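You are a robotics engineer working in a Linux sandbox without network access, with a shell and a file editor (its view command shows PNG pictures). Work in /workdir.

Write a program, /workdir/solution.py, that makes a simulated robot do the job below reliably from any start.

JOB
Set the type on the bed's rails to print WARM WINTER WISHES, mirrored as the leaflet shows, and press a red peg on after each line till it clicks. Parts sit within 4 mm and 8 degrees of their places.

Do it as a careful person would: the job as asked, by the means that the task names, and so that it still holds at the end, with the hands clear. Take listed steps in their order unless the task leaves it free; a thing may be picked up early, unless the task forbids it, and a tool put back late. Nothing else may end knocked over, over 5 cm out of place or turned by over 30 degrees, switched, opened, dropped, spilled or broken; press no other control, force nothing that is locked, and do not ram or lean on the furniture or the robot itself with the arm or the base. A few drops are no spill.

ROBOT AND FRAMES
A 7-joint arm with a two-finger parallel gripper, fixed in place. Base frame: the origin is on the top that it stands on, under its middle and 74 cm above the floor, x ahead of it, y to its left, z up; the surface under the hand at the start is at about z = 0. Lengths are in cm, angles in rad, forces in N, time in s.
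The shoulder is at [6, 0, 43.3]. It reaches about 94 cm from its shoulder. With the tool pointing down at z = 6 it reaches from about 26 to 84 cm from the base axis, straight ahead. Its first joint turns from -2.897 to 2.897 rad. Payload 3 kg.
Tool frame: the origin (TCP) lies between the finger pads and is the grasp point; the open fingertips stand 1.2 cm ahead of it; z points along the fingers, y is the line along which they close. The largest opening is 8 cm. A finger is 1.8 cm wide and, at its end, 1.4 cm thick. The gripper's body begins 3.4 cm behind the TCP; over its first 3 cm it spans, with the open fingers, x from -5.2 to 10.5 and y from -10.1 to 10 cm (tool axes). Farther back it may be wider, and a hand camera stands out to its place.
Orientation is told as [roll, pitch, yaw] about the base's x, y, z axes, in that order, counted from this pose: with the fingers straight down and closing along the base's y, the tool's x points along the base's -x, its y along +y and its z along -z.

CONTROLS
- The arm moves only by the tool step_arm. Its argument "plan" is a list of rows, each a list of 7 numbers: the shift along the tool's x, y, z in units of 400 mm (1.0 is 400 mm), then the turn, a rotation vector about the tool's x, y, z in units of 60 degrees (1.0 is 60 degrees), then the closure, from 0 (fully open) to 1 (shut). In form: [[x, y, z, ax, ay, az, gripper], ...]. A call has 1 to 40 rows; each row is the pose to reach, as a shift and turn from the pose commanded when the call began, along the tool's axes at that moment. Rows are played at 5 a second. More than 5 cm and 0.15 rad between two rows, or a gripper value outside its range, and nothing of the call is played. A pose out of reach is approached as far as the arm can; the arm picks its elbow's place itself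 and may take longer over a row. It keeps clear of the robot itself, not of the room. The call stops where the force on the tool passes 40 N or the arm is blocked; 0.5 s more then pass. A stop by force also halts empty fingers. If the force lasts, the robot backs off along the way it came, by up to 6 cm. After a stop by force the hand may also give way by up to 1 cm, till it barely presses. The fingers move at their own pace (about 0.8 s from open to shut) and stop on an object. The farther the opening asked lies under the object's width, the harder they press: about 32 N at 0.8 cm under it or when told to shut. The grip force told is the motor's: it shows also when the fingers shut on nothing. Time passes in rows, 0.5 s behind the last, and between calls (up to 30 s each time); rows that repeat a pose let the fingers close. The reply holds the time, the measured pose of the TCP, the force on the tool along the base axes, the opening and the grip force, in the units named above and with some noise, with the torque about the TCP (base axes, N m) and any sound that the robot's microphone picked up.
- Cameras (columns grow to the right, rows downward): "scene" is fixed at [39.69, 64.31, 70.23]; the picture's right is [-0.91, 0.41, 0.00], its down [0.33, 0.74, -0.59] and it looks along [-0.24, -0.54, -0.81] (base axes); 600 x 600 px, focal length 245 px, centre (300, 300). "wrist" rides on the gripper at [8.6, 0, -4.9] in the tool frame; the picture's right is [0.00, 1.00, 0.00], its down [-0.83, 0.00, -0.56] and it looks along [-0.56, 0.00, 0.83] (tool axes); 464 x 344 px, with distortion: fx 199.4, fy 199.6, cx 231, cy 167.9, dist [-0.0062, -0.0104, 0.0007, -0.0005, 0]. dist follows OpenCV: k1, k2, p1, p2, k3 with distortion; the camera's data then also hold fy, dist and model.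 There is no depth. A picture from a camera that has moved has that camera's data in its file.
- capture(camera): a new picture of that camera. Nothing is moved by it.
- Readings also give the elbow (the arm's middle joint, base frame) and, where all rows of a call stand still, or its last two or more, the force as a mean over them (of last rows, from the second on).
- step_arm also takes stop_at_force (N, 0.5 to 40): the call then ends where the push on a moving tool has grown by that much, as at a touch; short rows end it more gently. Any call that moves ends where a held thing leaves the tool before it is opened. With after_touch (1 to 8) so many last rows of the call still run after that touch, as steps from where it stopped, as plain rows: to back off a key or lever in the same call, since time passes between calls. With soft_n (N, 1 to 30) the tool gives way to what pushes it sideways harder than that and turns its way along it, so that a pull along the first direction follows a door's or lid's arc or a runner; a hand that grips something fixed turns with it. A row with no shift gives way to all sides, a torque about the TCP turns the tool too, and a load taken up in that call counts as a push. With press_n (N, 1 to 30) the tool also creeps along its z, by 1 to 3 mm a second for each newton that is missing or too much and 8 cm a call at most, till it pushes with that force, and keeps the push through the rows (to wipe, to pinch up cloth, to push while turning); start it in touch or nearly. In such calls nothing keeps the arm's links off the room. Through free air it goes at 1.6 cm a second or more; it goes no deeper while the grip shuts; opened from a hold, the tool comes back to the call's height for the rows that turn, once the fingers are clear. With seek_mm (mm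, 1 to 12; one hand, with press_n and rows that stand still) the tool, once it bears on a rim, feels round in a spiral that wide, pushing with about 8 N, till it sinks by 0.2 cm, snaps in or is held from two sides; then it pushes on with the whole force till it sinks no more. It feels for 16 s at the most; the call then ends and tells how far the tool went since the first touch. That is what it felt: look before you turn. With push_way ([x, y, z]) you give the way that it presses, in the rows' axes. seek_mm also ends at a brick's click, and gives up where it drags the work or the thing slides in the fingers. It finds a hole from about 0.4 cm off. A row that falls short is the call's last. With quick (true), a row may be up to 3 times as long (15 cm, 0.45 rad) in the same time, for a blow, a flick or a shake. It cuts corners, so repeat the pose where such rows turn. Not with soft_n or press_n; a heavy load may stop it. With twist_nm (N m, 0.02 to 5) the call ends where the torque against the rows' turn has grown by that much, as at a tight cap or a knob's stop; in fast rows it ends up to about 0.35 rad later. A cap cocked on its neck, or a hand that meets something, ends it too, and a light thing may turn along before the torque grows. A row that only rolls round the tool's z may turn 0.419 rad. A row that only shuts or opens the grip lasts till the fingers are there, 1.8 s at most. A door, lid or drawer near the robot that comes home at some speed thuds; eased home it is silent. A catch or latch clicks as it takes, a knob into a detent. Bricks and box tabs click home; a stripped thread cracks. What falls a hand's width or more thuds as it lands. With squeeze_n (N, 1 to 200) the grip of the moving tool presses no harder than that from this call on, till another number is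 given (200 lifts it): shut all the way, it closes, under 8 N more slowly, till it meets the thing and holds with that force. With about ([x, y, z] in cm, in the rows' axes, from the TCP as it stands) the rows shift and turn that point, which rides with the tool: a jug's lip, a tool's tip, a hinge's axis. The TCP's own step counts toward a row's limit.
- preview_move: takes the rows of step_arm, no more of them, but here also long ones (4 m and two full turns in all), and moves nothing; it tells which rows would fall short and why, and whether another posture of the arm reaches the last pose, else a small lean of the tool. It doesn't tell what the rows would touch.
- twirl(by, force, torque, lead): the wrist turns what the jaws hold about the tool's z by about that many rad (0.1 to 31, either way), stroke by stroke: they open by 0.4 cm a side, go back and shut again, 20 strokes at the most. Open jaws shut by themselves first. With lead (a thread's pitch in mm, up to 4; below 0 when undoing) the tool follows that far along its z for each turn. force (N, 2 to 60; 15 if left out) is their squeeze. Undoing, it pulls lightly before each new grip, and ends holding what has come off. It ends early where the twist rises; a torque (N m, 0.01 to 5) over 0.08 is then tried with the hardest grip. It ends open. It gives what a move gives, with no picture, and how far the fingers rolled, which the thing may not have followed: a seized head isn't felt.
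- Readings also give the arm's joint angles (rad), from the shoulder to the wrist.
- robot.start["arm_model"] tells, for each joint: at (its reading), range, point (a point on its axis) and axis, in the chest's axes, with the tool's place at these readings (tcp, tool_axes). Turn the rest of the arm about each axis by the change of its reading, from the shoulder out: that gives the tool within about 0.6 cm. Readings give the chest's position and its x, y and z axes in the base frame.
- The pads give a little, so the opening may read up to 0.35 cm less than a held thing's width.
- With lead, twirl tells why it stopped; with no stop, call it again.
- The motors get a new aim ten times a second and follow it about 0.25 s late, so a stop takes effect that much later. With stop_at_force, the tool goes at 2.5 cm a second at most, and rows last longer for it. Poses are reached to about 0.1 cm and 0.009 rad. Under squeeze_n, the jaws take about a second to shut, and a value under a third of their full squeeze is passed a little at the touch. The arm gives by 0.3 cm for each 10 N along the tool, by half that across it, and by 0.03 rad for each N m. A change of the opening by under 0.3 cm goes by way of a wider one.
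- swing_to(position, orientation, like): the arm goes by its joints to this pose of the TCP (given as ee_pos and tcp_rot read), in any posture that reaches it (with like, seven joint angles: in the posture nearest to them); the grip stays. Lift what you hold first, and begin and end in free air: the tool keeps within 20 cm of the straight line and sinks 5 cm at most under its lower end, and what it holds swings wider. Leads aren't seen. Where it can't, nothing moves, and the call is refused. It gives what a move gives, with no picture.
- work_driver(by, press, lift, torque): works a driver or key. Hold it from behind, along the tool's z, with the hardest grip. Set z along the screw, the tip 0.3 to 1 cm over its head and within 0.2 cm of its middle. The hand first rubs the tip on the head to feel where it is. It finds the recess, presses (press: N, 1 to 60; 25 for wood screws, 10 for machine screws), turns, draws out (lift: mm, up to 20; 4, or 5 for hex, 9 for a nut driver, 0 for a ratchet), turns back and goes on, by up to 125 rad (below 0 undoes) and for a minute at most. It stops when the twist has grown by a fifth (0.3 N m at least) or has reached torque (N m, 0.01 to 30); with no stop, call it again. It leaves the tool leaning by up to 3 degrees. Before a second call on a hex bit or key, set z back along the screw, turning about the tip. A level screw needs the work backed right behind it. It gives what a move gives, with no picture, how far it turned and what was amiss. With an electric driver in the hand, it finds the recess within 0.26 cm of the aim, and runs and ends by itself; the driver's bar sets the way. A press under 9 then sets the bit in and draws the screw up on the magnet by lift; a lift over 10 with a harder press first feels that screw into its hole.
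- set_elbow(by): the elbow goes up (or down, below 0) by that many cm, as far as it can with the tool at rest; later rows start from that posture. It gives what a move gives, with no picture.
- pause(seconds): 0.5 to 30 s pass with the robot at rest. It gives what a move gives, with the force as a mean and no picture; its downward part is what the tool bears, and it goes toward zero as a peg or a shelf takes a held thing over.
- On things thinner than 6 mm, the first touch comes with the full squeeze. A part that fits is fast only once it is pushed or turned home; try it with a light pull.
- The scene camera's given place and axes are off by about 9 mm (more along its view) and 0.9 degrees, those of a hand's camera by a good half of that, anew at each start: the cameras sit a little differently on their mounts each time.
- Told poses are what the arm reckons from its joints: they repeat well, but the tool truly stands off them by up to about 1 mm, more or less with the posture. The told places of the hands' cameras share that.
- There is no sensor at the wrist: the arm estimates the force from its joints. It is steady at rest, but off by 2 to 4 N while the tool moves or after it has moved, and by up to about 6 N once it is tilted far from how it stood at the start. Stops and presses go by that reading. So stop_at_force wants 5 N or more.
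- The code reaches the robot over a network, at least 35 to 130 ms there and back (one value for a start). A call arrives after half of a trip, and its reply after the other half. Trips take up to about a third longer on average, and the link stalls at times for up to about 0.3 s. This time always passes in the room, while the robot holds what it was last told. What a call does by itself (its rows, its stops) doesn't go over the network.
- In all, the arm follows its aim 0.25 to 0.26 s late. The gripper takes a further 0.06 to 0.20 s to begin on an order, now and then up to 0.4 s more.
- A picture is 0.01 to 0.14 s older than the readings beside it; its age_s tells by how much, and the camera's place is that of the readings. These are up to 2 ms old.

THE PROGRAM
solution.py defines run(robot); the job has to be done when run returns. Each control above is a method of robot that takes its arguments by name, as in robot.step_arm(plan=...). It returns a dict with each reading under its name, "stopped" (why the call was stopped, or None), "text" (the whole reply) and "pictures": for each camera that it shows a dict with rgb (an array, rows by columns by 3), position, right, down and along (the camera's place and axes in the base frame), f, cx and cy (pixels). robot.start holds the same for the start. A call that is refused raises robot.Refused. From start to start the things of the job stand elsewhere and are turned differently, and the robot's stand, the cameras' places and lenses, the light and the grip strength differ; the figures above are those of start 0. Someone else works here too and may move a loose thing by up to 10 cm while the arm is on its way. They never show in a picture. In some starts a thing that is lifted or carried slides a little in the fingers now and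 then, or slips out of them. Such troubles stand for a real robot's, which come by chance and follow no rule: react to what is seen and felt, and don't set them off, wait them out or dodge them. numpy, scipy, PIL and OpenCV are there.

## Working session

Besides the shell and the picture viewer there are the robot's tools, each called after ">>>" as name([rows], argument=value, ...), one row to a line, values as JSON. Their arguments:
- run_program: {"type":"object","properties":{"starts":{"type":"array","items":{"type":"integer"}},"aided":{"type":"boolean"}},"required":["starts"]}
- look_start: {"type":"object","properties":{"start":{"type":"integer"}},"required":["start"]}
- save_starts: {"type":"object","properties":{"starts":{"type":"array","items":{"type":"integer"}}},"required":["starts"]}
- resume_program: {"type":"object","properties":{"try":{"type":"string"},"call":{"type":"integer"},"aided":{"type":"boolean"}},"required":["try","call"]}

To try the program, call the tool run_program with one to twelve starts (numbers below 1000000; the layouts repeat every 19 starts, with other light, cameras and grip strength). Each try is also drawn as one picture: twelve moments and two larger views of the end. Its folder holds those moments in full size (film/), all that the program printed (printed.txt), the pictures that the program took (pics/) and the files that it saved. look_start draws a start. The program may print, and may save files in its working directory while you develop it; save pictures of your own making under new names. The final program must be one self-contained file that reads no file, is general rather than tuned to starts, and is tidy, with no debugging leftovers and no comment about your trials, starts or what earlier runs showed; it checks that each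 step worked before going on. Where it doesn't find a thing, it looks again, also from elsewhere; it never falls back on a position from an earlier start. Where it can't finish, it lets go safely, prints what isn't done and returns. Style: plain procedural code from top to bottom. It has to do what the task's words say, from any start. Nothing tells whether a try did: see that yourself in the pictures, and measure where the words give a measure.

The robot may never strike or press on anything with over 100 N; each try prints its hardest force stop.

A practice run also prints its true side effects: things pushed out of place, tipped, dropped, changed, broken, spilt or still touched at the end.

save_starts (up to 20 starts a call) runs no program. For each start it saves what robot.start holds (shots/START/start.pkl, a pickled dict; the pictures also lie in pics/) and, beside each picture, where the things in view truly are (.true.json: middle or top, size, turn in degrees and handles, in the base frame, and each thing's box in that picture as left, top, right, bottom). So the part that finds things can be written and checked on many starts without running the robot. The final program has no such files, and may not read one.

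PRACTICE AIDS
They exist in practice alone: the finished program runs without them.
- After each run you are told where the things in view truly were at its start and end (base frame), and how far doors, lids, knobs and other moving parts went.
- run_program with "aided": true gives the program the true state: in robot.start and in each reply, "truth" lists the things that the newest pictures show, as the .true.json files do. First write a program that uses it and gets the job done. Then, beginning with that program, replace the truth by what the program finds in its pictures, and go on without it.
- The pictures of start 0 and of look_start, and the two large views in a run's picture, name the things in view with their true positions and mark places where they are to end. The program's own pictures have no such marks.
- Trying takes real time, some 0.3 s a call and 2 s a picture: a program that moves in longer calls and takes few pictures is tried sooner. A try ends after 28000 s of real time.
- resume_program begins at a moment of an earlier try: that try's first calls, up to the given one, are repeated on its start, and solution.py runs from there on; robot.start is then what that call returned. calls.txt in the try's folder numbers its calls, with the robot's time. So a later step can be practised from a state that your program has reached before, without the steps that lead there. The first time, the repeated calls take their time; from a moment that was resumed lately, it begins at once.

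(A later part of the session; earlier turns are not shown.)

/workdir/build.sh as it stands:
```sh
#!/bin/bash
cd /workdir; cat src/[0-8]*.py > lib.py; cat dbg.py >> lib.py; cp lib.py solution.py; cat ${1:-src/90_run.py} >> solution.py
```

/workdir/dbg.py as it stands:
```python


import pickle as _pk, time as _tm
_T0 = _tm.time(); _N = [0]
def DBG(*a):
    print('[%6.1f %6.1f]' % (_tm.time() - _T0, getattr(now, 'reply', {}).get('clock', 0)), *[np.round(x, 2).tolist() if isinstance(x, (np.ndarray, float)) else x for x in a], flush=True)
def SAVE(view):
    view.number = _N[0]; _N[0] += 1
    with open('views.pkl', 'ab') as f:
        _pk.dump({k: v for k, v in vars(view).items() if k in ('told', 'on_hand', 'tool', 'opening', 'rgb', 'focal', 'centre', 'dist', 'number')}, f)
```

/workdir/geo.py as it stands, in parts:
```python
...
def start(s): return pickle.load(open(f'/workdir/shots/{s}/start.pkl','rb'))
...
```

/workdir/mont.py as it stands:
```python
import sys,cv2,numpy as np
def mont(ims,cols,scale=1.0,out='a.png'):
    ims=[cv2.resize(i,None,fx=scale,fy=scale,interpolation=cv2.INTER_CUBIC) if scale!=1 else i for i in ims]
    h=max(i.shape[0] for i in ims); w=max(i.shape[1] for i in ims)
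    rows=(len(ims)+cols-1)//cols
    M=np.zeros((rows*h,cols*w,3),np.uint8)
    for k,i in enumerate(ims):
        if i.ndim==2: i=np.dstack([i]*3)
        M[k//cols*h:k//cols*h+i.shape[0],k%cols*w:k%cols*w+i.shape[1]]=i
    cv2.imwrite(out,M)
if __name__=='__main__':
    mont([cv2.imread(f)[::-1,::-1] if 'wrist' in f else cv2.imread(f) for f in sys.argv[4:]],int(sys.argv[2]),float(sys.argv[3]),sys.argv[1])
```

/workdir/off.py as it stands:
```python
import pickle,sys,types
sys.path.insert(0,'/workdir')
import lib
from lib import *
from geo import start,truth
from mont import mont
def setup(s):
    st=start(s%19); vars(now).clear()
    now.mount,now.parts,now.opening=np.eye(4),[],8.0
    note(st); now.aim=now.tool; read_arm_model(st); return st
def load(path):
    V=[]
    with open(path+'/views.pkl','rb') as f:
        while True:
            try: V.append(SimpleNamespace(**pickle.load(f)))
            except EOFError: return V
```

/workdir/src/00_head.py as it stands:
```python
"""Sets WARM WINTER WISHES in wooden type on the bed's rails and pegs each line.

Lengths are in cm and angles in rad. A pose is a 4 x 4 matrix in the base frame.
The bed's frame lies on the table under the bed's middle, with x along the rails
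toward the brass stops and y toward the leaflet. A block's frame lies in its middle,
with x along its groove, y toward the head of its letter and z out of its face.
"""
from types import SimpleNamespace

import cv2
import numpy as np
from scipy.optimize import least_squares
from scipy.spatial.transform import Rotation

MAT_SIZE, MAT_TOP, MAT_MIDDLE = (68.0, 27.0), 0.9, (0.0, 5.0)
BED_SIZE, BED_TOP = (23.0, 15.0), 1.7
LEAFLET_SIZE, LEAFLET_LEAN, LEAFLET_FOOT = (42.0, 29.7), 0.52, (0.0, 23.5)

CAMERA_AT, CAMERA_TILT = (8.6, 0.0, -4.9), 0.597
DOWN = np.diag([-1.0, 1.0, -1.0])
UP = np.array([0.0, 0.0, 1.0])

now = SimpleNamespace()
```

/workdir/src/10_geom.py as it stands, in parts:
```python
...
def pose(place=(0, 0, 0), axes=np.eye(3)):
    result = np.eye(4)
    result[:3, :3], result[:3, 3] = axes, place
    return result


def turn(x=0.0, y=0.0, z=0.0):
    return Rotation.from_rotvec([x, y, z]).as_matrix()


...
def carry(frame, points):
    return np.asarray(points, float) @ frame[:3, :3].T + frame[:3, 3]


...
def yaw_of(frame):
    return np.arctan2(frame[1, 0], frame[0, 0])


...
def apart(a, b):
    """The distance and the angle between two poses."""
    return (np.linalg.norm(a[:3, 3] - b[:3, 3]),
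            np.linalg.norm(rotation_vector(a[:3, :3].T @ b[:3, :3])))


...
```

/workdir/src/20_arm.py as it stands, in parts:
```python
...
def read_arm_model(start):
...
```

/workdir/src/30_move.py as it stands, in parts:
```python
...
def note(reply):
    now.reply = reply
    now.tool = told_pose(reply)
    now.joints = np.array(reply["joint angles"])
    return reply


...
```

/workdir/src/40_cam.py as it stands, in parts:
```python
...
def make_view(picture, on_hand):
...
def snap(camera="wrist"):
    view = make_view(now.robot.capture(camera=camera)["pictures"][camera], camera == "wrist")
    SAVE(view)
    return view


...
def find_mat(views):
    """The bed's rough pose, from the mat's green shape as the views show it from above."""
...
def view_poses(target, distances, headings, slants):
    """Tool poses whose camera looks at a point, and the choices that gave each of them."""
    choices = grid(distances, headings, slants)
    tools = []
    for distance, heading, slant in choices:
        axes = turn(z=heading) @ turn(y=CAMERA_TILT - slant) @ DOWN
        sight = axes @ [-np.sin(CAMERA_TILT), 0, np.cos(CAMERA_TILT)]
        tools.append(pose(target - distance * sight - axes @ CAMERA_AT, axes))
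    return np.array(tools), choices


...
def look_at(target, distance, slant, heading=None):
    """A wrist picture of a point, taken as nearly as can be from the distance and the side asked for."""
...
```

```bash
cd /workdir; ls -la --time-style=full-iso runs/*/printed.txt; cat runs/00[4-6]*/printed.txt | cut -c1-220
```

```text
-rw-r--r-- 1 agent agent 6053 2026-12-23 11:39:50.355516185 +0000 runs/003_start6/printed.txt
-rw-r--r-- 1 agent agent 1946 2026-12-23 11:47:56.595533956 +0000 runs/004_start0/printed.txt
-rw-r--r-- 1 agent agent 1959 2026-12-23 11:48:00.035534082 +0000 runs/004_start15/printed.txt
-rw-r--r-- 1 agent agent 1938 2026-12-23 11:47:56.719533961 +0000 runs/004_start6/printed.txt
[   0.2    0.0] 0.71 [41.0, 7.0] -2.34
[   0.3    0.0] travel 0 1.8 31
[   3.1    2.4] 0 6 1 [44.65, 3.49, 19.11] [-0.21, 0.21, -0.96] [-0.24, 0.14, 0.27, 2.62, 0.3, 0.62, 0.53] [0.51, 0.03] None
[   3.2    2.4] travel 0 1.8 37
[   6.4    5.6] 0 0 1 [41.96, 8.89, 12.27] [-0.0, -0.0, -1.0] [0.47, 0.32, -0.12, 2.74, 0.44, 0.09, 1.96] [0.38, 0.0] None
[   6.4    5.6] travel 0 1.8 66
[  10.9   10.8] 0 0 1 [39.12, 5.92, 12.22] [0.0, 0.0, -1.0] [0.02, 0.29, 0.03, 2.84, -0.53, 0.02, 0.05] [1.05, 0.06] None
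[  11.0   10.8] travel 0 1.8 30
[  13.6   13.5] 0 0 1 [43.55, 4.54, 10.0] [-0.34, 0.33, -0.88] [-0.37, 0.49, 0.35, 2.48, 0.3, 0.59, 0.46] [0.19, 0.03] None
[  13.6   13.5] travel 0 1.8 21
[  15.6   15.2] -12 -12 1 [41.85, 22.89, 15.23] [-0.28, 0.27, -0.92] [-0.09, 0.37, 0.55, 2.52, 0.39, 0.48, 0.84] [0.96, 0.04] None
[  15.6   15.2] travel 0 1.8 23
[  18.6   17.1] -33 -8 1 [59.35, 35.14, 15.16] [-0.28, 0.26, -0.92] [0.18, 0.78, 0.36, 1.74, 0.16, 0.81, 1.11] [0.6, 0.06] None
[  18.6   17.1] travel 0 1.8 21
[  20.6   18.8] -35 12 1 [75.09, 22.64, 15.19] [-0.28, 0.27, -0.92] [0.08, 1.1, 0.26, 1.08, 0.11, 1.2, 0.95] [0.73, 0.05] None
[  20.6   18.8] travel 0 1.8 28
[  22.8   20.7] -13 15 1 [60.97, 5.72, 15.29] [-0.2, 0.21, -0.96] [-0.2, 0.58, 0.26, 2.04, 0.11, 0.75, 0.71] [0.64, 0.07] None
[  22.8   20.7] travel 0 1.8 24
[  25.4   22.8] 11 15 1 [44.33, -11.5, 15.35] [-0.21, 0.2, -0.96] [-0.48, 0.29, 0.15, 2.53, 0.14, 0.6, 0.31] [0.54, 0.04] None
[  25.4   22.8] travel 0 1.8 23
[  27.7   24.7] 33 12 1 [27.85, -26.24, 15.21] [-0.28, 0.27, -0.92] [-0.74, 0.23, -0.12, 2.62, -0.01, 0.68, -0.08] [0.57, 0.01] None
[  27.7   24.7] travel 0 1.8 13
[  29.6   26.2] 32 -4 1 [19.54, -16.77, 14.35] [-0.43, 0.42, -0.8] [-0.72, 0.17, -0.13, 2.84, -0.04, 0.78, -0.05] [0.73, 0.07] None
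[  29.6   26.2] travel 0 1.8 24
[  32.0   28.1] 10 -12 1 [29.0, 4.73, 14.41] [-0.43, 0.41, -0.8] [-0.42, 0.17, 0.4, 2.87, 0.57, 0.7, 0.2] [0.79, 0.08] None
[   0.2    0.0] 0.72 [44.0, -22.0] 3.14
[   0.3    0.0] travel 0 1.8 38
[   3.4    3.4] 0 6 1 [43.98, -27.15, 19.16] [-0.0, 0.29, -0.96] [-0.68, 0.29, 0.01, 2.37, 0.35, 0.71, 0.61] [0.54, 0.04] None
[   3.5    3.4] travel 0 1.8 37
[   6.7    6.6] 0 0 1 [46.02, -21.44, 12.34] [-0.0, 0.0, -1.0] [-0.09, 0.45, -0.31, 2.48, 0.53, 0.26, 1.96] [0.72, 0.03] None
[   6.8    6.6] travel 0 1.8 64
[  11.2   11.7] 0 0 1 [41.96, -21.47, 12.28] [0.0, -0.0, -1.0] [-0.64, 0.38, 0.07, 2.62, -0.17, 0.15, -0.13] [0.84, 0.04] None
[  11.3   11.7] travel 0 1.8 19
[  15.0   16.1] 0 0 1 [44.04, -25.55, 10.0] [0.0, 0.48, -0.88] [-0.84, 0.57, 0.15, 2.24, 0.45, 0.72, 0.47] [0.5, 0.01] None
[  15.1   16.1] travel 0 1.8 20
[  17.4   17.7] -12 -12 1 [55.96, -11.65, 15.27] [0.0, 0.39, -0.92] [-0.54, 0.48, 0.23, 2.22, 0.47, 0.63, 0.84] [0.67, 0.04] None
[  17.4   17.7] travel 0 1.8 29
[  19.7   19.6] -33 -8 1 [76.98, -15.61, 15.17] [-0.0, 0.39, -0.92] [-0.4, 1.01, 0.16, 1.23, 0.28, 1.05, 1.1] [0.76, 0.05] None
[  19.8   19.6] travel 0 1.8 14
[  21.9   21.2] -35 12 1 [79.06, -28.88, 14.34] [0.0, -0.1, -1.0] [-0.29, 1.16, -0.12, 0.98, 0.02, 0.97, 1.22] [0.56, 0.08] None
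[  21.9   21.2] travel 0 1.8 24
[  24.6   23.1] -13 15 1 [57.02, -37.22, 15.38] [0.0, 0.29, -0.96] [-0.73, 0.74, 0.05, 1.71, 0.25, 0.9, 0.71] [0.96, 0.05] None
[  24.7   23.1] travel 0 1.8 25
[  27.2   25.1] 11 15 1 [32.92, -37.24, 15.32] [0.0, 0.29, -0.96] [-0.96, 0.39, -0.01, 2.34, 0.27, 0.68, 0.36] [0.93, 0.02] None
[  27.2   25.1] travel 0 1.8 23
[  29.5   27.0] 33 12 1 [10.95, -35.67, 15.26] [0.0, 0.38, -0.92] [-1.19, 0.27, -0.24, 2.57, 0.18, 0.71, -0.02] [0.65, 0.06] None
[  29.5   27.0] travel 0 1.8 13
[  31.6   28.4] 32 -4 1 [12.02, -23.02, 14.41] [-0.0, 0.6, -0.8] [-1.14, 0.21, -0.21, 2.77, 0.22, 0.83, -0.0] [0.41, 0.05] None
[  31.6   28.4] travel 0 1.8 25
[  33.9   30.5] 10 -12 1 [33.99, -11.69, 15.23] [-0.0, 0.39, -0.92] [-0.7, 0.13, 0.24, 2.83, 0.73, 0.49, 0.41] [0.29, 0.05] None
[   0.2    0.0] 0.75 [25.0, 28.0] -1.57
[   0.3    0.0] travel 0 1.8 13
[   2.8    1.8] 0 6 1 [30.1, 28.03, 19.16] [-0.29, 0.0, -0.96] [0.72, 0.1, 0.08, 2.67, 0.37, 0.61, 0.48] [0.38, 0.03] None
[   2.9    1.8] travel 0 1.8 38
[   5.6    4.7] 0 0 1 [24.42, 30.04, 12.36] [0.0, 0.0, -1.0] [1.26, 0.3, -0.1, 2.79, 0.57, 0.06, 1.87] [0.72, 0.04] None
[   5.6    4.7] travel 0 1.8 58
[  10.0    9.5] 0 0 1 [25.22, 28.58, 12.55] [-0.07, -0.23, -0.97] [0.88, 0.28, 0.08, 2.7, -0.25, 0.41, -0.08] [0.71, 0.01] None
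[  10.0    9.5] travel 0 1.8 22
[  12.9   12.5] 0 0 1 [28.53, 27.97, 10.0] [-0.48, -0.0, -0.88] [0.64, 0.44, 0.14, 2.53, 0.51, 0.61, 0.3] [0.28, 0.03] None
[  12.9   12.5] travel 0 1.8 20
[  14.9   14.3] -12 -12 1 [14.63, 39.96, 15.24] [-0.38, -0.0, -0.92] [0.93, 0.3, 0.35, 2.56, 0.6, 0.49, 0.7] [0.57, 0.04] None
[  15.0   14.3] travel 0 1.8 22
[  17.7   16.3] -33 -8 1 [18.65, 60.97, 15.16] [-0.38, -0.0, -0.92] [1.09, 0.71, 0.22, 1.81, 0.33, 0.79, 1.02] [0.66, 0.06] None
[  17.7   16.3] travel 0 1.8 21
[  19.9   18.3] -35 12 1 [38.67, 62.95, 15.26] [-0.39, 0.0, -0.92] [0.92, 1.0, 0.14, 1.23, 0.24, 1.14, 0.89] [0.65, 0.05] None
[  19.9   18.3] travel 0 1.8 25
[  22.2   20.3] -13 15 1 [40.25, 40.93, 15.38] [-0.29, 0.0, -0.96] [0.76, 0.52, 0.07, 2.1, 0.27, 0.74, 0.6] [1.03, 0.03] None
[  22.3   20.3] travel 0 1.8 24
[  24.9   22.4] 11 15 1 [40.25, 16.97, 15.32] [-0.29, 0.0, -0.96] [0.48, 0.26, -0.04, 2.58, 0.25, 0.59, 0.21] [0.49, 0.05] None
[  24.9   22.4] travel 0 1.8 23
[  27.3   24.5] 33 12 1 [38.58, -5.01, 15.22] [-0.39, 0.0, -0.92] [0.24, 0.22, -0.35, 2.66, 0.05, 0.66, -0.17] [0.86, 0.05] None
[  27.4   24.5] travel 0 1.8 13
[  29.4   26.1] 32 -4 1 [25.95, -4.0, 14.43] [-0.6, -0.0, -0.8] [0.26, 0.15, -0.36, 2.88, -0.04, 0.76, -0.09] [0.77, 0.07] None
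[  29.5   26.1] travel 0 1.8 24
[  31.9   28.1] 10 -12 1 [17.99, 17.96, 14.38] [-0.6, 0.0, -0.8] [0.59, 0.13, 0.18, 2.92, 0.66, 0.7, 0.13] [0.4, 0.05] None
```

```bash
cd /workdir; sed -i 's/^    print(\(.*\), flush=True)$/    with open("log.txt", "a") as f: print(\1, file=f)/' dbg.py; cat dbg.py | head -8; python3 -c "
from off import *
V=load('runs/004_start15')
mont([v.rgb[::-1,::-1,::-1] for v in V[2:]],4,1,'a.png')
"
```

```text
import pickle as _pk, time as _tm
_T0 = _tm.time(); _N = [0]
def DBG(*a):
    with open("log.txt", "a") as f: print('[%6.1f %6.1f]' % (_tm.time() - _T0, getattr(now, 'reply', {}).get('clock', 0)), *[np.round(x, 2).tolist() if isinstance(x, (np.ndarray, float)) else x for x in a], file=f)
def SAVE(view):
    view.number = _N[0]; _N[0] += 1
```

View /workdir/a.png

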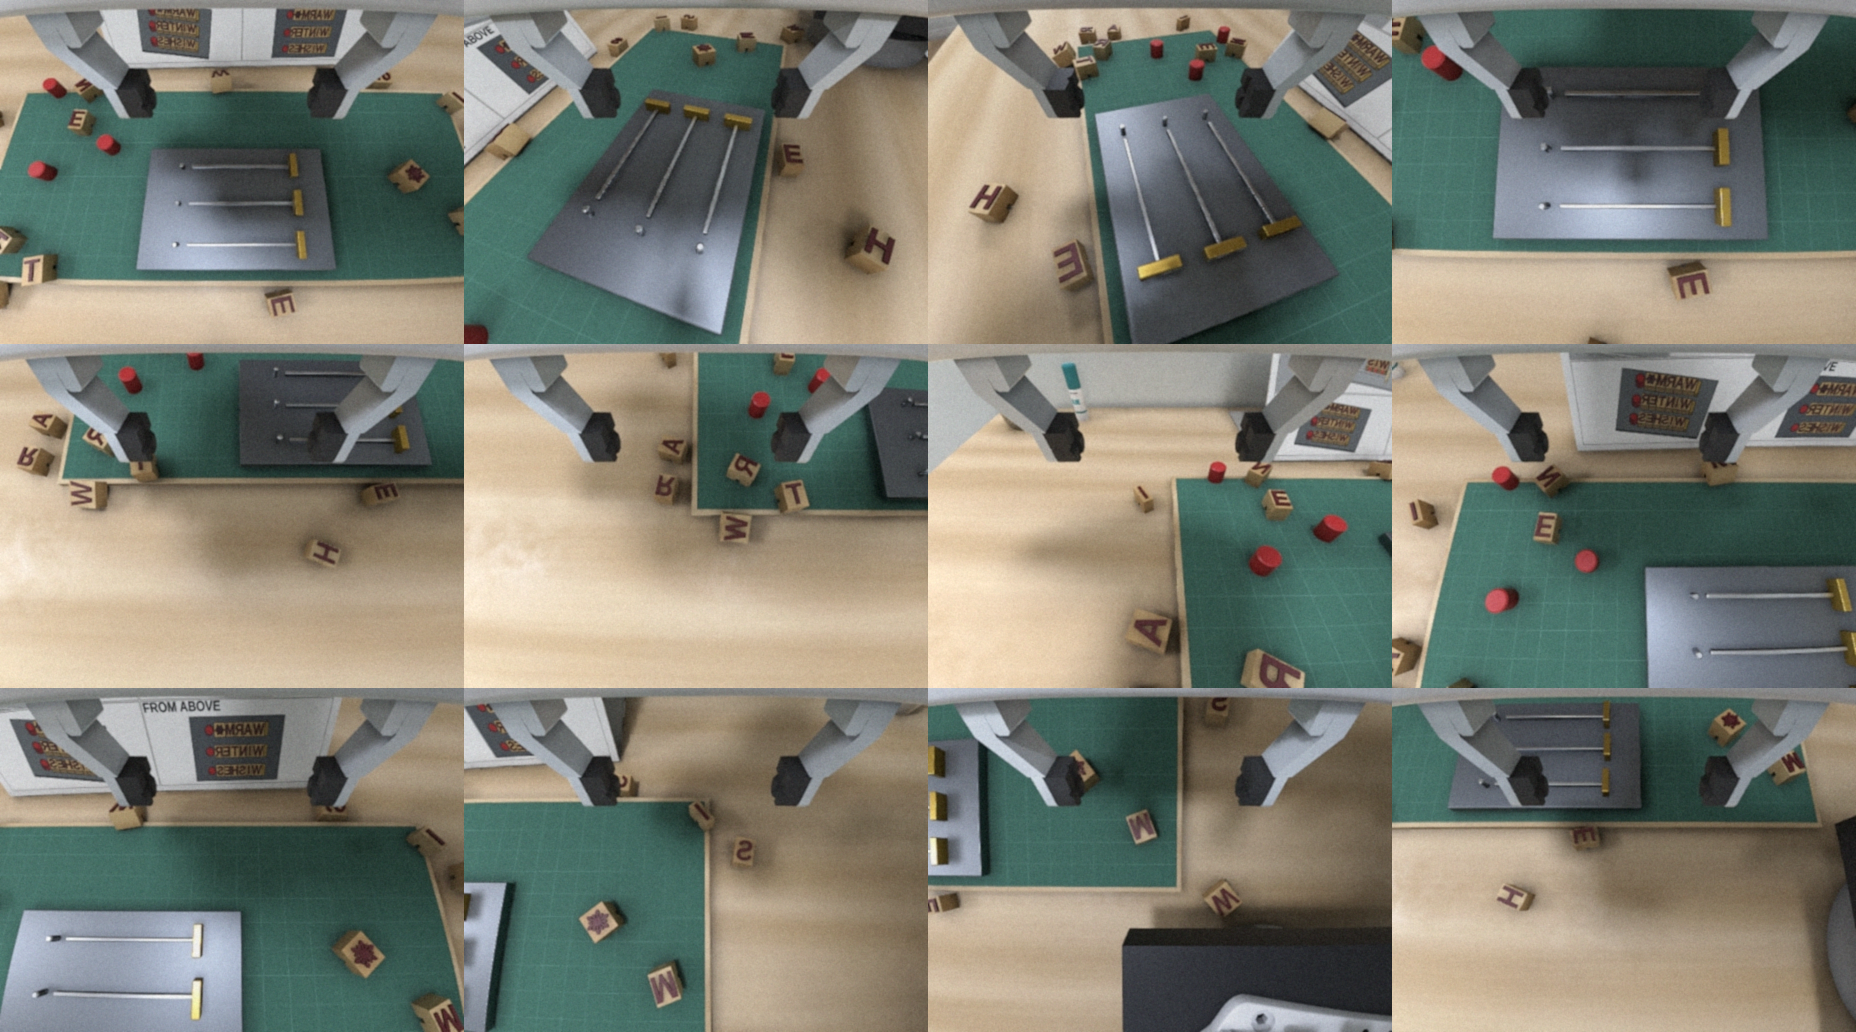

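```bash
cd /workdir; python3 - <<'EOF'
import re
s=open('src/40_cam.py').read()
s=s.replace('''    """Tool poses whose camera looks at a point, and the choices that gave each of them."""''','''    """Tool poses whose camera sees a point clear of the fingers, and the choices that gave each."""''')
s=s.replace("turn(y=CAMERA_TILT - slant)","turn(y=SIGHT_TILT - slant)").replace("[-np.sin(CAMERA_TILT), 0, np.cos(CAMERA_TILT)]","[-np.sin(SIGHT_TILT), 0, np.cos(SIGHT_TILT)]")
open('src/40_cam.py','w').write(s)
s=open('src/00_head.py').read()
s=s.replace("CAMERA_AT, CAMERA_TILT = (8.6, 0.0, -4.9), 0.597","CAMERA_AT, SIGHT_TILT = (8.6, 0.0, -4.9), 0.42")
open('src/00_head.py','w').write(s)
EOF
cat > exp1.py <<'EOF'


def begin(robot):
    vars(now).clear()
    now.robot, now.mount, now.parts, now.opening = robot, np.eye(4), [], 8.0
    note(robot.start)
    now.aim = now.tool
    read_arm_model(robot.start)


def run(robot):
    begin(robot)
    first = [make_view(robot.start["pictures"][name], name == "wrist") for name in ("scene", "wrist")]
    for v in first: SAVE(v)
    score, now.bed = find_mat(first[:1])
    now.leaflet = now.bed @ pose((*LEAFLET_FOOT, 0), turn(x=np.pi / 2 - LEAFLET_LEAN))
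    yaw = yaw_of(now.bed)
    DBG(score, now.bed[:2, 3], yaw)
    for u, v, d, s, h in [(0, 8, 28, 0.3, 1.57), (0, 0, 18, 0.42, 2.9), (0, 0, 17, 0.0, 1.57), (0, 0, 18, 0.42, 0.2), (-14, 19, 20, 0.3, 0.4),
                          (-12, -14, 22, 0.2, 1.57), (-33, -11, 22, 0.2, 1.57), (-37, 5, 22, 0.2, 1.57), (-33, 18, 21, 0.1, 1.57), (-11, 19, 21, 0.0, 1.57),
                          (11, 19, 21, 0.0, 1.57), (32, 18, 21, 0.1, 1.57), (34, 4, 22, 0.2, 1.57), (29, -8, 22, 0.2, 1.57), (9, -14, 22, 0.2, 1.57), (14, 19, 20, 0.3, 2.7)]:
        got = look_at(carry(now.bed, (u, v, 1.5)), d, s, yaw + h)
        DBG(u, v, len(got), now.tool[:3, 3], now.tool[:3, 2], now.joints, np.array(apart(now.tool, now.aim)) * 10, now.reply['stopped'])
    snap('scene')
EOF
./build.sh exp1.py
```

```text
(no output)
```

>>> run_program(starts=[1,2,3,4,5,7,8,9,10,11])

```text
start 1: the program ran to its end; ended at 37 s after 33 calls; force stops 0; side effects: none; picture: runs/005_start1/film.png
truly, at the start (base frame, cm): letter w block middle [70.0, -31.9, 1.5], turned 14.0 degrees; letter a block middle [67.2, -39.4, 2.1], turned -64.0 degrees; letter r block middle [37.1, -6.6, 1.2], turned 68.0 degrees; letter m block middle [12.1, -41.7, 2.1], turned -61.0 degrees; snowflake block middle [44.2, -35.6, 2.1], turned 176.0 degrees; letter w block middle [-2.4, -30.8, 1.6], turned 105.0 degrees; letter i block middle [0.6, -22.1, 2.1], turned 2.0 degrees; letter n block middle [64.8, -13.7, 1.2], turned 94.0 degrees; letter t block middle [44.8, -3.0, 1.2], turned -30.0 degrees; letter e block middle [6.2, -37.9, 2.1], turned -137.0 degrees; letter r block middle [68.2, -17.9, 1.8], turned 114.0 degrees; letter w block middle [-3.6, -36.9, 1.2], turned 161.0 degrees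; letter i block middle [32.4, -35.8, 2.1], turned -178.0 degrees; letter s block middle [19.4, -22.3, 2.1], turned -13.0 degrees; letter h block middle [6.2, -23.9, 2.1], turned -155.0 degrees; letter e block middle [60.8, -43.4, 1.8], turned 4.0 degrees
truly, at the end (base frame, cm): letter w block middle [70.0, -31.9, 1.5], turned 14.0 degrees; letter a block middle [67.2, -39.4, 2.1], turned -64.0 degrees; letter m block middle [12.1, -41.7, 2.1], turned -61.0 degrees; letter w block middle [-2.4, -30.8, 1.6], turned 105.0 degrees; letter i block middle [0.6, -22.1, 2.1], turned 2.0 degrees; letter e block middle [6.2, -37.9, 2.1], turned -137.0 degrees; letter r block middle [68.2, -17.9, 1.8], turned 114.0 degrees; letter w block middle [-3.6, -36.9, 1.2], turned 161.0 degrees; letter i block middle [32.4, -35.8, 2.1], turned -178.0 degrees; letter s block middle [19.4, -22.3, 2.1], turned -13.0 degrees; letter h block middle [6.2, -23.9, 2.1], turned -155.0 degrees; letter e block middle [60.8, -43.4, 1.8], turned 4.0 degrees; letter s block middle [28.4, -6.1, 1.2], turned 160.0 degrees; red locking peg middle [11.1, -26.5, 2.0], turned -25.0 degrees; red locking peg middle [54.2, -35.1, 2.0], turned -36.0 degrees; red locking peg middle [50.6, -40.6, 2.0], turned 163.0 degrees

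start 2: the program ran to its end; ended at 36 s after 33 calls; force stops 0; side effects: none; picture: runs/005_start2/film.png
truly, at the start (base frame, cm): letter w block middle [76.0, -18.7, 1.2], turned 88.0 degrees; letter a block middle [58.6, -29.2, 2.1], turned 115.0 degrees; letter r block middle [54.3, -4.8, 1.2], turned -48.0 degrees; letter m block middle [0.6, -21.4, 1.2], turned -159.0 degrees; snowflake block middle [10.3, -23.5, 2.1], turned 83.0 degrees; letter w block middle [33.0, -36.2, 2.1], turned -59.0 degrees; letter i block middle [4.9, -34.0, 2.1], turned 152.0 degrees; letter n block middle [67.6, -44.6, 1.6], turned 4.0 degrees; letter t block middle [50.8, -37.1, 2.1], turned 80.0 degrees; letter e block middle [26.8, -40.4, 2.1], turned 73.0 degrees; letter r block middle [58.2, -17.6, 2.1], turned -83.0 degrees; letter w block middle [29.9, -13.0, 1.2], turned -162.0 degrees; letter i block middle [59.5, -37.4, 2.1], turned 143.0 degrees; letter s block middle [38.9, -45.7, 1.1], turned -73.0 degrees; letter h block middle [19.6, -33.8, 2.1], turned -25.0 degrees; letter e block middle [72.2, -40.8, 2.1], turned -106.0 degrees
truly, at the end (base frame, cm): letter w block middle [76.0, -18.7, 1.2], turned 88.0 degrees; letter a block middle [58.6, -29.2, 2.1], turned 115.0 degrees; letter m block middle [0.6, -21.4, 1.2], turned -159.0 degrees; snowflake block middle [10.3, -23.5, 2.1], turned 83.0 degrees; letter w block middle [33.0, -36.2, 2.1], turned -59.0 degrees; letter i block middle [4.9, -34.0, 2.1], turned 152.0 degrees; letter n block middle [67.6, -44.6, 1.6], turned 4.0 degrees; letter e block middle [26.8, -40.4, 2.1], turned 73.0 degrees; letter r block middle [58.2, -17.6, 2.1], turned -83.0 degrees; letter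 w block middle [29.9, -13.0, 1.2], turned -162.0 degrees; letter s block middle [38.9, -45.7, 1.1], turned -73.0 degrees; letter h block middle [19.6, -33.8, 2.1], turned -25.0 degrees; letter e block middle [72.2, -40.8, 2.1], turned -106.0 degrees; letter s block middle [5.6, -38.8, 2.1], turned -46.0 degrees; red locking peg middle [64.5, -24.8, 2.0], turned -49.0 degrees; red locking peg middle [42.0, -7.9, 1.1], turned -75.0 degrees

start 3: the program ran to its end; ended at 34 s after 31 calls; force stops 0; side effects: none; picture: runs/005_start3/film.png
truly, at the start (base frame, cm): letter w block middle [13.0, 57.3, 1.2], turned 180.0 degrees; letter a block middle [10.5, 50.1, 1.2], turned 84.0 degrees; letter r block middle [40.1, 65.1, 2.1], turned -162.0 degrees; letter m block middle [23.3, 13.0, 2.1], turned -115.0 degrees; snowflake block middle [45.1, 15.4, 1.4], turned -158.0 degrees; letter w block middle [40.3, 39.2, 2.1], turned 94.0 degrees; letter i block middle [44.2, 9.3, 1.7], turned 72.0 degrees; letter n block middle [36.1, 44.4, 2.1], turned 11.0 degrees; letter t block middle [24.8, 74.0, 1.6], turned 179.0 degrees; letter e block middle [33.3, 5.0, 2.1], turned 106.0 degrees; letter r block middle [18.9, 61.1, 2.1], turned -77.0 degrees; letter w block middle [41.6, 21.3, 2.1], turned 144.0 degrees; letter i block middle [38.1, 75.6, 1.2], turned -99.0 degrees; letter s block middle [9.4, 28.3, 1.2], turned 85.0 degrees; letter h block middle [26.4, -0.1, 1.2], turned -39.0 degrees; letter e block middle [29.3, 75.6, 1.2], turned 177.0 degrees
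truly, at the end (base frame, cm): letter w block middle [13.0, 57.3, 1.2], turned 180.0 degrees; letter a block middle [10.5, 50.1, 1.2], turned 84.0 degrees; letter r block middle [40.1, 65.1, 2.1], turned -162.0 degrees; letter m block middle [23.3, 13.0, 2.1], turned -115.0 degrees; snowflake block middle [45.1, 15.4, 1.4], turned -158.0 degrees; letter w block middle [40.3, 39.2, 2.1], turned 94.0 degrees; letter i block middle [44.2, 9.3, 1.7], turned 72.0 degrees; letter n block middle [36.1, 44.4, 2.1], turned 11.0 degrees; letter t block middle [24.8, 74.0, 1.6], turned 179.0 degrees; letter e block middle [33.3, 5.0, 2.1], turned 106.0 degrees; letter r block middle [18.9, 61.1, 2.1], turned -77.0 degrees; letter w block middle [41.6, 21.3, 2.1], turned 144.0 degrees; letter i block middle [38.1, 75.6, 1.2], turned -99.0 degrees; letter s block middle [9.4, 28.3, 1.2], turned 85.0 degrees; letter e block middle [29.3, 75.6, 1.2], turned 177.0 degrees; letter s block middle [34.6, 16.7, 2.1], turned -67.0 degrees

start 4: the program ran to its end; ended at 32 s after 31 calls; force stops 0; side effects: none; picture: runs/005_start4/film.png
truly, at the start (base frame, cm): letter w block middle [47.6, 34.3, 1.2], turned -179.0 degrees; letter a block middle [63.0, 27.9, 2.1], turned -25.0 degrees; letter r block middle [68.2, 45.0, 1.2], turned -145.0 degrees; letter m block middle [26.2, -22.2, 1.6], turned 129.0 degrees; snowflake block middle [36.3, -17.7, 2.1], turned 161.0 degrees; letter w block middle [27.8, 20.1, 1.2], turned -157.0 degrees; letter i block middle [26.2, -11.5, 2.1], turned 108.0 degrees; letter n block middle [63.4, 14.6, 2.1], turned 134.0 degrees; letter t block middle [71.7, 22.6, 2.1], turned -19.0 degrees; letter e block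 middle [47.3, -8.6, 2.1], turned 63.0 degrees; letter r block middle [40.7, 27.7, 1.2], turned 59.0 degrees; letter w block middle [44.0, -16.4, 2.1], turned 98.0 degrees; letter i block middle [25.3, 10.4, 1.2], turned 141.0 degrees; letter s block middle [33.9, 15.2, 1.2], turned -58.0 degrees; letter h block middle [27.7, -5.4, 2.1], turned -7.0 degrees; letter e block middle [75.8, 13.5, 1.7], turned -115.0 degrees
truly, at the end (base frame, cm): letter w block middle [47.6, 34.3, 1.2], turned -179.0 degrees; letter a block middle [63.0, 27.9, 2.1], turned -25.0 degrees; letter r block middle [68.2, 45.0, 1.2], turned -145.0 degrees; letter m block middle [26.2, -22.2, 1.6], turned 129.0 degrees; snowflake block middle [36.3, -17.7, 2.1], turned 161.0 degrees; letter w block middle [27.8, 20.1, 1.2], turned -157.0 degrees; letter i block middle [26.2, -11.5, 2.1], turned 108.0 degrees; letter n block middle [63.4, 14.6, 2.1], turned 134.0 degrees; letter t block middle [71.7, 22.6, 2.1], turned -19.0 degrees; letter e block middle [47.3, -8.6, 2.1], turned 63.0 degrees; letter r block middle [40.7, 27.7, 1.2], turned 59.0 degrees; letter w block middle [44.0, -16.4, 2.1], turned 98.0 degrees; letter i block middle [25.3, 10.4, 1.2], turned 141.0 degrees; letter s block middle [33.9, 15.2, 1.2], turned -58.0 degrees; letter h block middle [27.7, -5.4, 2.1], turned -7.0 degrees; letter e block middle [75.8, 13.5, 1.7], turned -115.0 degrees

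start 5: the program ran to its end; ended at 34 s after 31 calls; force stops 0; side effects: none; picture: runs/005_start5/film.png
truly, at the start (base frame, cm): letter w block middle [66.5, 14.8, 2.1], turned 130.0 degrees; letter a block middle [45.2, 28.7, 1.1], turned 130.0 degrees; letter r block middle [35.1, 19.7, 1.2], turned -39.0 degrees; letter m block middle [32.0, -12.4, 2.1], turned 161.0 degrees; snowflake block middle [29.9, -36.3, 1.2], turned -38.0 degrees; letter w block middle [15.6, -18.1, 1.7], turned 120.0 degrees; letter i block middle [17.9, -22.5, 0.7], turned 35.0 degrees; letter n block middle [62.2, 23.3, 2.1], turned 26.0 degrees; letter t block middle [28.6, 23.4, 1.2], turned -80.0 degrees; letter e block middle [29.9, -17.6, 2.1], turned -29.0 degrees; letter r block middle [63.1, 7.0, 2.1], turned 4.0 degrees; letter w block middle [28.6, -26.0, 2.1], turned -83.0 degrees; letter i block middle [59.9, 40.4, 1.2], turned -112.0 degrees; letter s block middle [21.1, -15.7, 2.1], turned -26.0 degrees; letter h block middle [45.1, -3.8, 2.1], turned -56.0 degrees; letter e block middle [54.9, -5.2, 2.1], turned -79.0 degrees
truly, at the end (base frame, cm): letter w block middle [66.5, 14.8, 2.1], turned 130.0 degrees; letter a block middle [45.2, 28.7, 1.1], turned 130.0 degrees; letter r block middle [35.1, 19.7, 1.2], turned -39.0 degrees; letter m block middle [32.0, -12.4, 2.1], turned 161.0 degrees; snowflake block middle [29.9, -36.3, 1.2], turned -38.0 degrees; letter w block middle [15.6, -18.1, 1.7], turned 120.0 degrees; letter i block middle [17.9, -22.5, 0.7], turned 35.0 degrees; letter n block middle [62.2, 23.3, 2.1], turned 26.0 degrees; letter t block middle [28.6, 23.4, 1.2], turned -80.0 degrees; letter e block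 middle [29.9, -17.6, 2.1], turned -29.0 degrees; letter r block middle [63.1, 7.0, 2.1], turned 4.0 degrees; letter w block middle [28.6, -26.0, 2.1], turned -83.0 degrees; letter i block middle [59.9, 40.4, 1.2], turned -112.0 degrees; letter s block middle [21.1, -15.7, 2.1], turned -26.0 degrees; letter h block middle [45.1, -3.8, 2.1], turned -56.0 degrees; letter e block middle [54.9, -5.2, 2.1], turned -79.0 degrees

start 7: the program ran to its end; ended at 38 s after 33 calls; force stops 0; side effects: none; picture: runs/005_start7/film.png
truly, at the start (base frame, cm): letter w block middle [1.6, 58.3, 1.2], turned 158.0 degrees; letter a block middle [42.2, 57.7, 2.1], turned -179.0 degrees; letter r block middle [16.1, 57.0, 2.1], turned 101.0 degrees; letter m block middle [43.7, 27.8, 1.8], turned 38.0 degrees; snowflake block middle [27.1, 3.1, 1.7], turned 162.0 degrees; letter w block middle [43.9, 35.8, 1.8], turned 14.0 degrees; letter i block middle [32.3, 23.8, 2.1], turned 92.0 degrees; letter n block middle [27.6, 68.5, 2.1], turned 148.0 degrees; letter t block middle [33.2, 58.9, 2.1], turned 0.0 degrees; letter e block middle [40.8, 7.5, 2.1], turned 106.0 degrees; letter r block middle [39.3, 76.5, 1.2], turned -82.0 degrees; letter w block middle [37.7, 16.5, 2.1], turned -25.0 degrees; letter i block middle [24.8, 52.8, 2.1], turned 112.0 degrees; letter s block middle [44.2, 13.8, 1.7], turned -132.0 degrees; letter h block middle [7.6, 34.6, 1.2], turned -24.0 degrees; letter e block middle [38.2, 47.9, 2.1], turned -10.0 degrees
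truly, at the end (base frame, cm): letter w block middle [1.6, 58.3, 1.2], turned 158.0 degrees; letter a block middle [42.2, 57.7, 2.1], turned -179.0 degrees; letter r block middle [16.1, 57.0, 2.1], turned 101.0 degrees; letter m block middle [43.7, 27.8, 1.8], turned 38.0 degrees; letter w block middle [43.9, 35.8, 1.8], turned 14.0 degrees; letter i block middle [32.3, 23.8, 2.1], turned 92.0 degrees; letter n block middle [27.6, 68.5, 2.1], turned 148.0 degrees; letter t block middle [33.2, 58.9, 2.1], turned 0.0 degrees; letter e block middle [40.8, 7.5, 2.1], turned 106.0 degrees; letter r block middle [39.3, 76.5, 1.2], turned -82.0 degrees; letter w block middle [37.7, 16.5, 2.1], turned -25.0 degrees; letter i block middle [24.8, 52.8, 2.1], turned 112.0 degrees; letter s block middle [44.2, 13.8, 1.7], turned -132.0 degrees; letter h block middle [7.6, 34.6, 1.2], turned -24.0 degrees; letter e block middle [38.2, 47.9, 2.1], turned -10.0 degrees; red locking peg middle [11.8, 48.2, 1.1], turned 86.0 degrees

start 8: the program ran to its end; ended at 38 s after 33 calls; force stops 0; side effects: none; picture: runs/005_start8/film.png
truly, at the start (base frame, cm): letter w block middle [28.2, 71.5, 2.1], turned 151.0 degrees; letter a block middle [24.7, 65.4, 2.1], turned -11.0 degrees; letter r block middle [39.5, 76.0, 2.1], turned -54.0 degrees; letter m block middle [43.5, 21.6, 1.8], turned 81.0 degrees; snowflake block middle [36.9, 7.6, 1.6], turned 24.0 degrees; letter w block middle [41.7, 12.1, 2.1], turned 171.0 degrees; letter i block middle [27.6, 23.5, 2.1], turned 124.0 degrees; letter n block middle [17.2, 81.1, 1.2], turned -177.0 degrees; letter t block middle [13.0, 73.1, 1.2], turned 52.0 degrees; letter e block middle [37.6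, 18.1, 2.1], turned 62.0 degrees; letter r block middle [45.6, 57.6, 1.1], turned -4.0 degrees; letter w block middle [41.5, 44.7, 2.1], turned -6.0 degrees; letter i block middle [42.6, 66.6, 2.1], turned -66.0 degrees; letter s block middle [27.5, 14.2, 2.1], turned -107.0 degrees; letter h block middle [18.9, 58.6, 2.1], turned -88.0 degrees; letter e block middle [1.6, 47.3, 1.2], turned -13.0 degrees
truly, at the end (base frame, cm): letter w block middle [28.2, 71.5, 2.1], turned 151.0 degrees; letter a block middle [24.7, 65.4, 2.1], turned -11.0 degrees; letter r block middle [39.5, 76.0, 2.1], turned -54.0 degrees; letter m block middle [43.5, 21.6, 1.8], turned 81.0 degrees; letter i block middle [27.6, 23.5, 2.1], turned 124.0 degrees; letter n block middle [17.2, 81.1, 1.2], turned -177.0 degrees; letter t block middle [13.0, 73.1, 1.2], turned 52.0 degrees; letter e block middle [37.6, 18.1, 2.1], turned 62.0 degrees; letter r block middle [45.6, 57.6, 1.1], turned -4.0 degrees; letter w block middle [41.5, 44.7, 2.1], turned -6.0 degrees; letter i block middle [42.6, 66.6, 2.1], turned -66.0 degrees; letter s block middle [27.5, 14.2, 2.1], turned -107.0 degrees; letter h block middle [18.9, 58.6, 2.1], turned -88.0 degrees; letter e block middle [1.6, 47.3, 1.2], turned -13.0 degrees; letter s block middle [13.1, 49.0, 1.2], turned -117.0 degrees; red locking peg middle [41.9, 70.6, 2.0], turned -75.0 degrees

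start 9: the program ran to its end; ended at 34 s after 31 calls; force stops 0; side effects: none; picture: runs/005_start9/film.png
truly, at the start (base frame, cm): letter w block middle [50.2, 44.8, 1.2], turned 15.0 degrees; letter a block middle [70.5, 15.8, 2.1], turned -61.0 degrees; letter r block middle [66.9, 26.6, 2.1], turned -15.0 degrees; letter m block middle [21.5, -13.9, 2.1], turned 40.0 degrees; snowflake block middle [63.9, 8.3, 2.1], turned -139.0 degrees; letter w block middle [39.8, -19.5, 2.1], turned -84.0 degrees; letter i block middle [31.2, -8.7, 2.1], turned 154.0 degrees; letter n block middle [64.7, 43.5, 1.2], turned -96.0 degrees; letter t block middle [61.5, 39.2, 2.1], turned -135.0 degrees; letter e block middle [24.3, -18.8, 1.8], turned 114.0 degrees; letter r block middle [74.3, 22.8, 2.1], turned 34.0 degrees; letter w block middle [47.4, -10.2, 2.1], turned 4.0 degrees; letter i block middle [71.6, 27.5, 2.1], turned 39.0 degrees; letter s block middle [49.0, -2.9, 2.1], turned 157.0 degrees; letter h block middle [39.5, -10.8, 2.1], turned 105.0 degrees; letter e block middle [65.3, 32.8, 2.1], turned -93.0 degrees
truly, at the end (base frame, cm): letter w block middle [50.2, 44.8, 1.2], turned 15.0 degrees; letter a block middle [70.5, 15.8, 2.1], turned -61.0 degrees; letter r block middle [66.9, 26.6, 2.1], turned -15.0 degrees; letter m block middle [21.5, -13.9, 2.1], turned 40.0 degrees; snowflake block middle [63.9, 8.3, 2.1], turned -139.0 degrees; letter w block middle [39.8, -19.5, 2.1], turned -84.0 degrees; letter i block middle [31.2, -8.7, 2.1], turned 154.0 degrees; letter n block middle [64.7, 43.5, 1.2], turned -96.0 degrees; letter t block middle [61.5, 39.2, 2.1], turned -135.0 degrees; letter e block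 middle [24.3, -18.8, 1.8], turned 114.0 degrees; letter r block middle [74.3, 22.8, 2.1], turned 34.0 degrees; letter w block middle [47.4, -10.2, 2.1], turned 4.0 degrees; letter i block middle [71.6, 27.5, 2.1], turned 39.0 degrees; letter s block middle [49.0, -2.9, 2.1], turned 157.0 degrees; letter h block middle [39.5, -10.8, 2.1], turned 105.0 degrees; letter e block middle [65.3, 32.8, 2.1], turned -93.0 degrees

start 10: the program ran to its end; ended at 36 s after 31 calls; force stops 0; side effects: none; picture: runs/005_start10/film.png
truly, at the start (base frame, cm): letter w block middle [40.7, 37.7, 1.2], turned 98.0 degrees; letter a block middle [63.9, 35.1, 2.1], turned 52.0 degrees; letter r block middle [58.5, 38.7, 2.1], turned 78.0 degrees; letter m block middle [43.3, -6.7, 2.1], turned 138.0 degrees; snowflake block middle [46.1, -2.6, 2.1], turned 172.0 degrees; letter w block middle [25.8, 0.5, 2.1], turned -53.0 degrees; letter i block middle [27.4, -15.5, 1.7], turned 154.0 degrees; letter n block middle [54.2, 33.5, 2.1], turned -73.0 degrees; letter t block middle [67.8, 24.7, 2.1], turned -31.0 degrees; letter e block middle [36.3, 0.8, 2.1], turned 79.0 degrees; letter r block middle [59.7, 48.7, 1.1], turned 134.0 degrees; letter w block middle [64.1, 11.1, 2.1], turned -149.0 degrees; letter i block middle [75.8, 31.2, 2.1], turned -8.0 degrees; letter s block middle [57.7, 1.3, 1.1], turned -57.0 degrees; letter h block middle [24.7, -7.0, 2.1], turned -88.0 degrees; letter e block middle [77.2, 24.8, 2.1], turned -91.0 degrees
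truly, at the end (base frame, cm): letter w block middle [40.7, 37.7, 1.2], turned 98.0 degrees; letter a block middle [63.9, 35.1, 2.1], turned 52.0 degrees; letter r block middle [58.5, 38.7, 2.1], turned 78.0 degrees; letter m block middle [43.3, -6.7, 2.1], turned 138.0 degrees; snowflake block middle [46.1, -2.6, 2.1], turned 172.0 degrees; letter w block middle [25.8, 0.5, 2.1], turned -53.0 degrees; letter i block middle [27.4, -15.5, 1.7], turned 154.0 degrees; letter n block middle [54.2, 33.5, 2.1], turned -73.0 degrees; letter t block middle [67.8, 24.7, 2.1], turned -31.0 degrees; letter e block middle [36.3, 0.8, 2.1], turned 79.0 degrees; letter r block middle [59.7, 48.7, 1.1], turned 134.0 degrees; letter w block middle [64.1, 11.1, 2.1], turned -149.0 degrees; letter i block middle [75.8, 31.2, 2.1], turned -8.0 degrees; letter s block middle [57.7, 1.3, 1.1], turned -57.0 degrees; letter h block middle [24.7, -7.0, 2.1], turned -88.0 degrees; letter e block middle [77.2, 24.8, 2.1], turned -91.0 degrees

start 11: the program ran to its end; ended at 36 s after 31 calls; force stops 0; side effects: none; picture: runs/005_start11/film.png
truly, at the start (base frame, cm): letter w block middle [25.0, 67.6, 2.1], turned 178.0 degrees; letter a block middle [35.6, 43.2, 2.1], turned -9.0 degrees; letter r block middle [12.7, 69.0, 1.1], turned -17.0 degrees; letter m block middle [37.2, 10.0, 2.1], turned -1.0 degrees; snowflake block middle [7.1, 33.9, 1.2], turned -33.0 degrees; letter w block middle [37.8, 2.3, 1.6], turned -119.0 degrees; letter i block middle [27.4, 1.2, 1.2], turned -28.0 degrees; letter n block middle [26.9, 61.5, 2.1], turned 108.0 degrees; letter t block middle [38.7, 54.6, 2.1], turned 120.0 degrees; letter e block middle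 [41.2, 18.0, 2.1], turned 40.0 degrees; letter r block middle [19.3, 72.4, 2.1], turned 96.0 degrees; letter w block middle [33.0, 1.7, 1.2], turned 177.0 degrees; letter i block middle [29.9, 68.9, 2.1], turned -172.0 degrees; letter s block middle [25.4, 9.5, 2.1], turned 96.0 degrees; letter h block middle [35.6, 34.7, 2.1], turned -37.0 degrees; letter e block middle [26.8, 75.8, 1.2], turned -25.0 degrees
truly, at the end (base frame, cm): letter w block middle [25.0, 67.6, 2.1], turned 178.0 degrees; letter a block middle [35.6, 43.2, 2.1], turned -9.0 degrees; letter r block middle [12.7, 69.0, 1.1], turned -17.0 degrees; snowflake block middle [7.1, 33.9, 1.2], turned -33.0 degrees; letter i block middle [27.4, 1.2, 1.2], turned -28.0 degrees; letter n block middle [26.9, 61.5, 2.1], turned 108.0 degrees; letter t block middle [38.7, 54.6, 2.1], turned 120.0 degrees; letter e block middle [41.2, 18.0, 2.1], turned 40.0 degrees; letter r block middle [19.3, 72.4, 2.1], turned 96.0 degrees; letter i block middle [29.9, 68.9, 2.1], turned -172.0 degrees; letter s block middle [25.4, 9.5, 2.1], turned 96.0 degrees; letter h block middle [35.6, 34.7, 2.1], turned -37.0 degrees; letter e block middle [26.8, 75.8, 1.2], turned -25.0 degrees; letter s block middle [26.1, 16.3, 2.1], turned -66.0 degrees; red locking peg middle [32.2, 20.7, 2.0], turned 135.0 degrees; red locking peg middle [11.2, 46.6, 1.1], turned 175.0 degrees
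```

```bash
cd /workdir; ls runs; grep -h -v "None$" runs/005*/log.txt | grep -v "travel 0 1.8" | head -30; tail -qn1 runs/005*/log.txt | cut -c1-20
```

```text
002_start6
003_start6
004_start0
004_start15
004_start6
005_start1
005_start10
005_start11
005_start2
005_start3
005_start4
005_start5
005_start7
005_start8
005_start9
[   0.2    0.0] 0.84 [34.0, -23.0] 3.14
[   0.2    0.0] 0.64 [44.0, 18.0] -2.34
[   0.2    0.0] 0.83 [24.0, 37.0] -1.57
[  25.7   22.9] travel 0 1.3 23
[   0.2    0.0] 0.81 [38.0, -24.0] 3.14
[   0.2    0.0] 0.82 [23.0, 37.0] -1.57
[   0.2    0.0] 0.76 [43.0, 11.0] -2.37
[   0.2    0.0] 0.77 [42.0, 6.0] -2.37
[   0.2    0.0] 0.83 [26.0, 38.0] -1.57
[  34.0   30.9] travel 0 1.54 15
[  36.6   32.6] travel 0 1.67 21
[   0.2    0.0] 0.77 [23.0, 42.0] -1.57
[  36.0   31.3] travel 0 1.48 15
[   0.2    0.0] 0.68 [43.0, 9.0] -2.37
[  43.2   37.1] 14 1
[  42.6   35.2] 14 1
[  41.3   36.2] 14 1
[  41.8   35.7] 14 1
[  40.7   34.2] 14 1
[  41.5   32.2] 14 1
[  40.8   33.9] 14 1
[  42.0   37.7] 14 1
[  43.4   37.8] 14 1
[  39.9   34.1] 14 1
```

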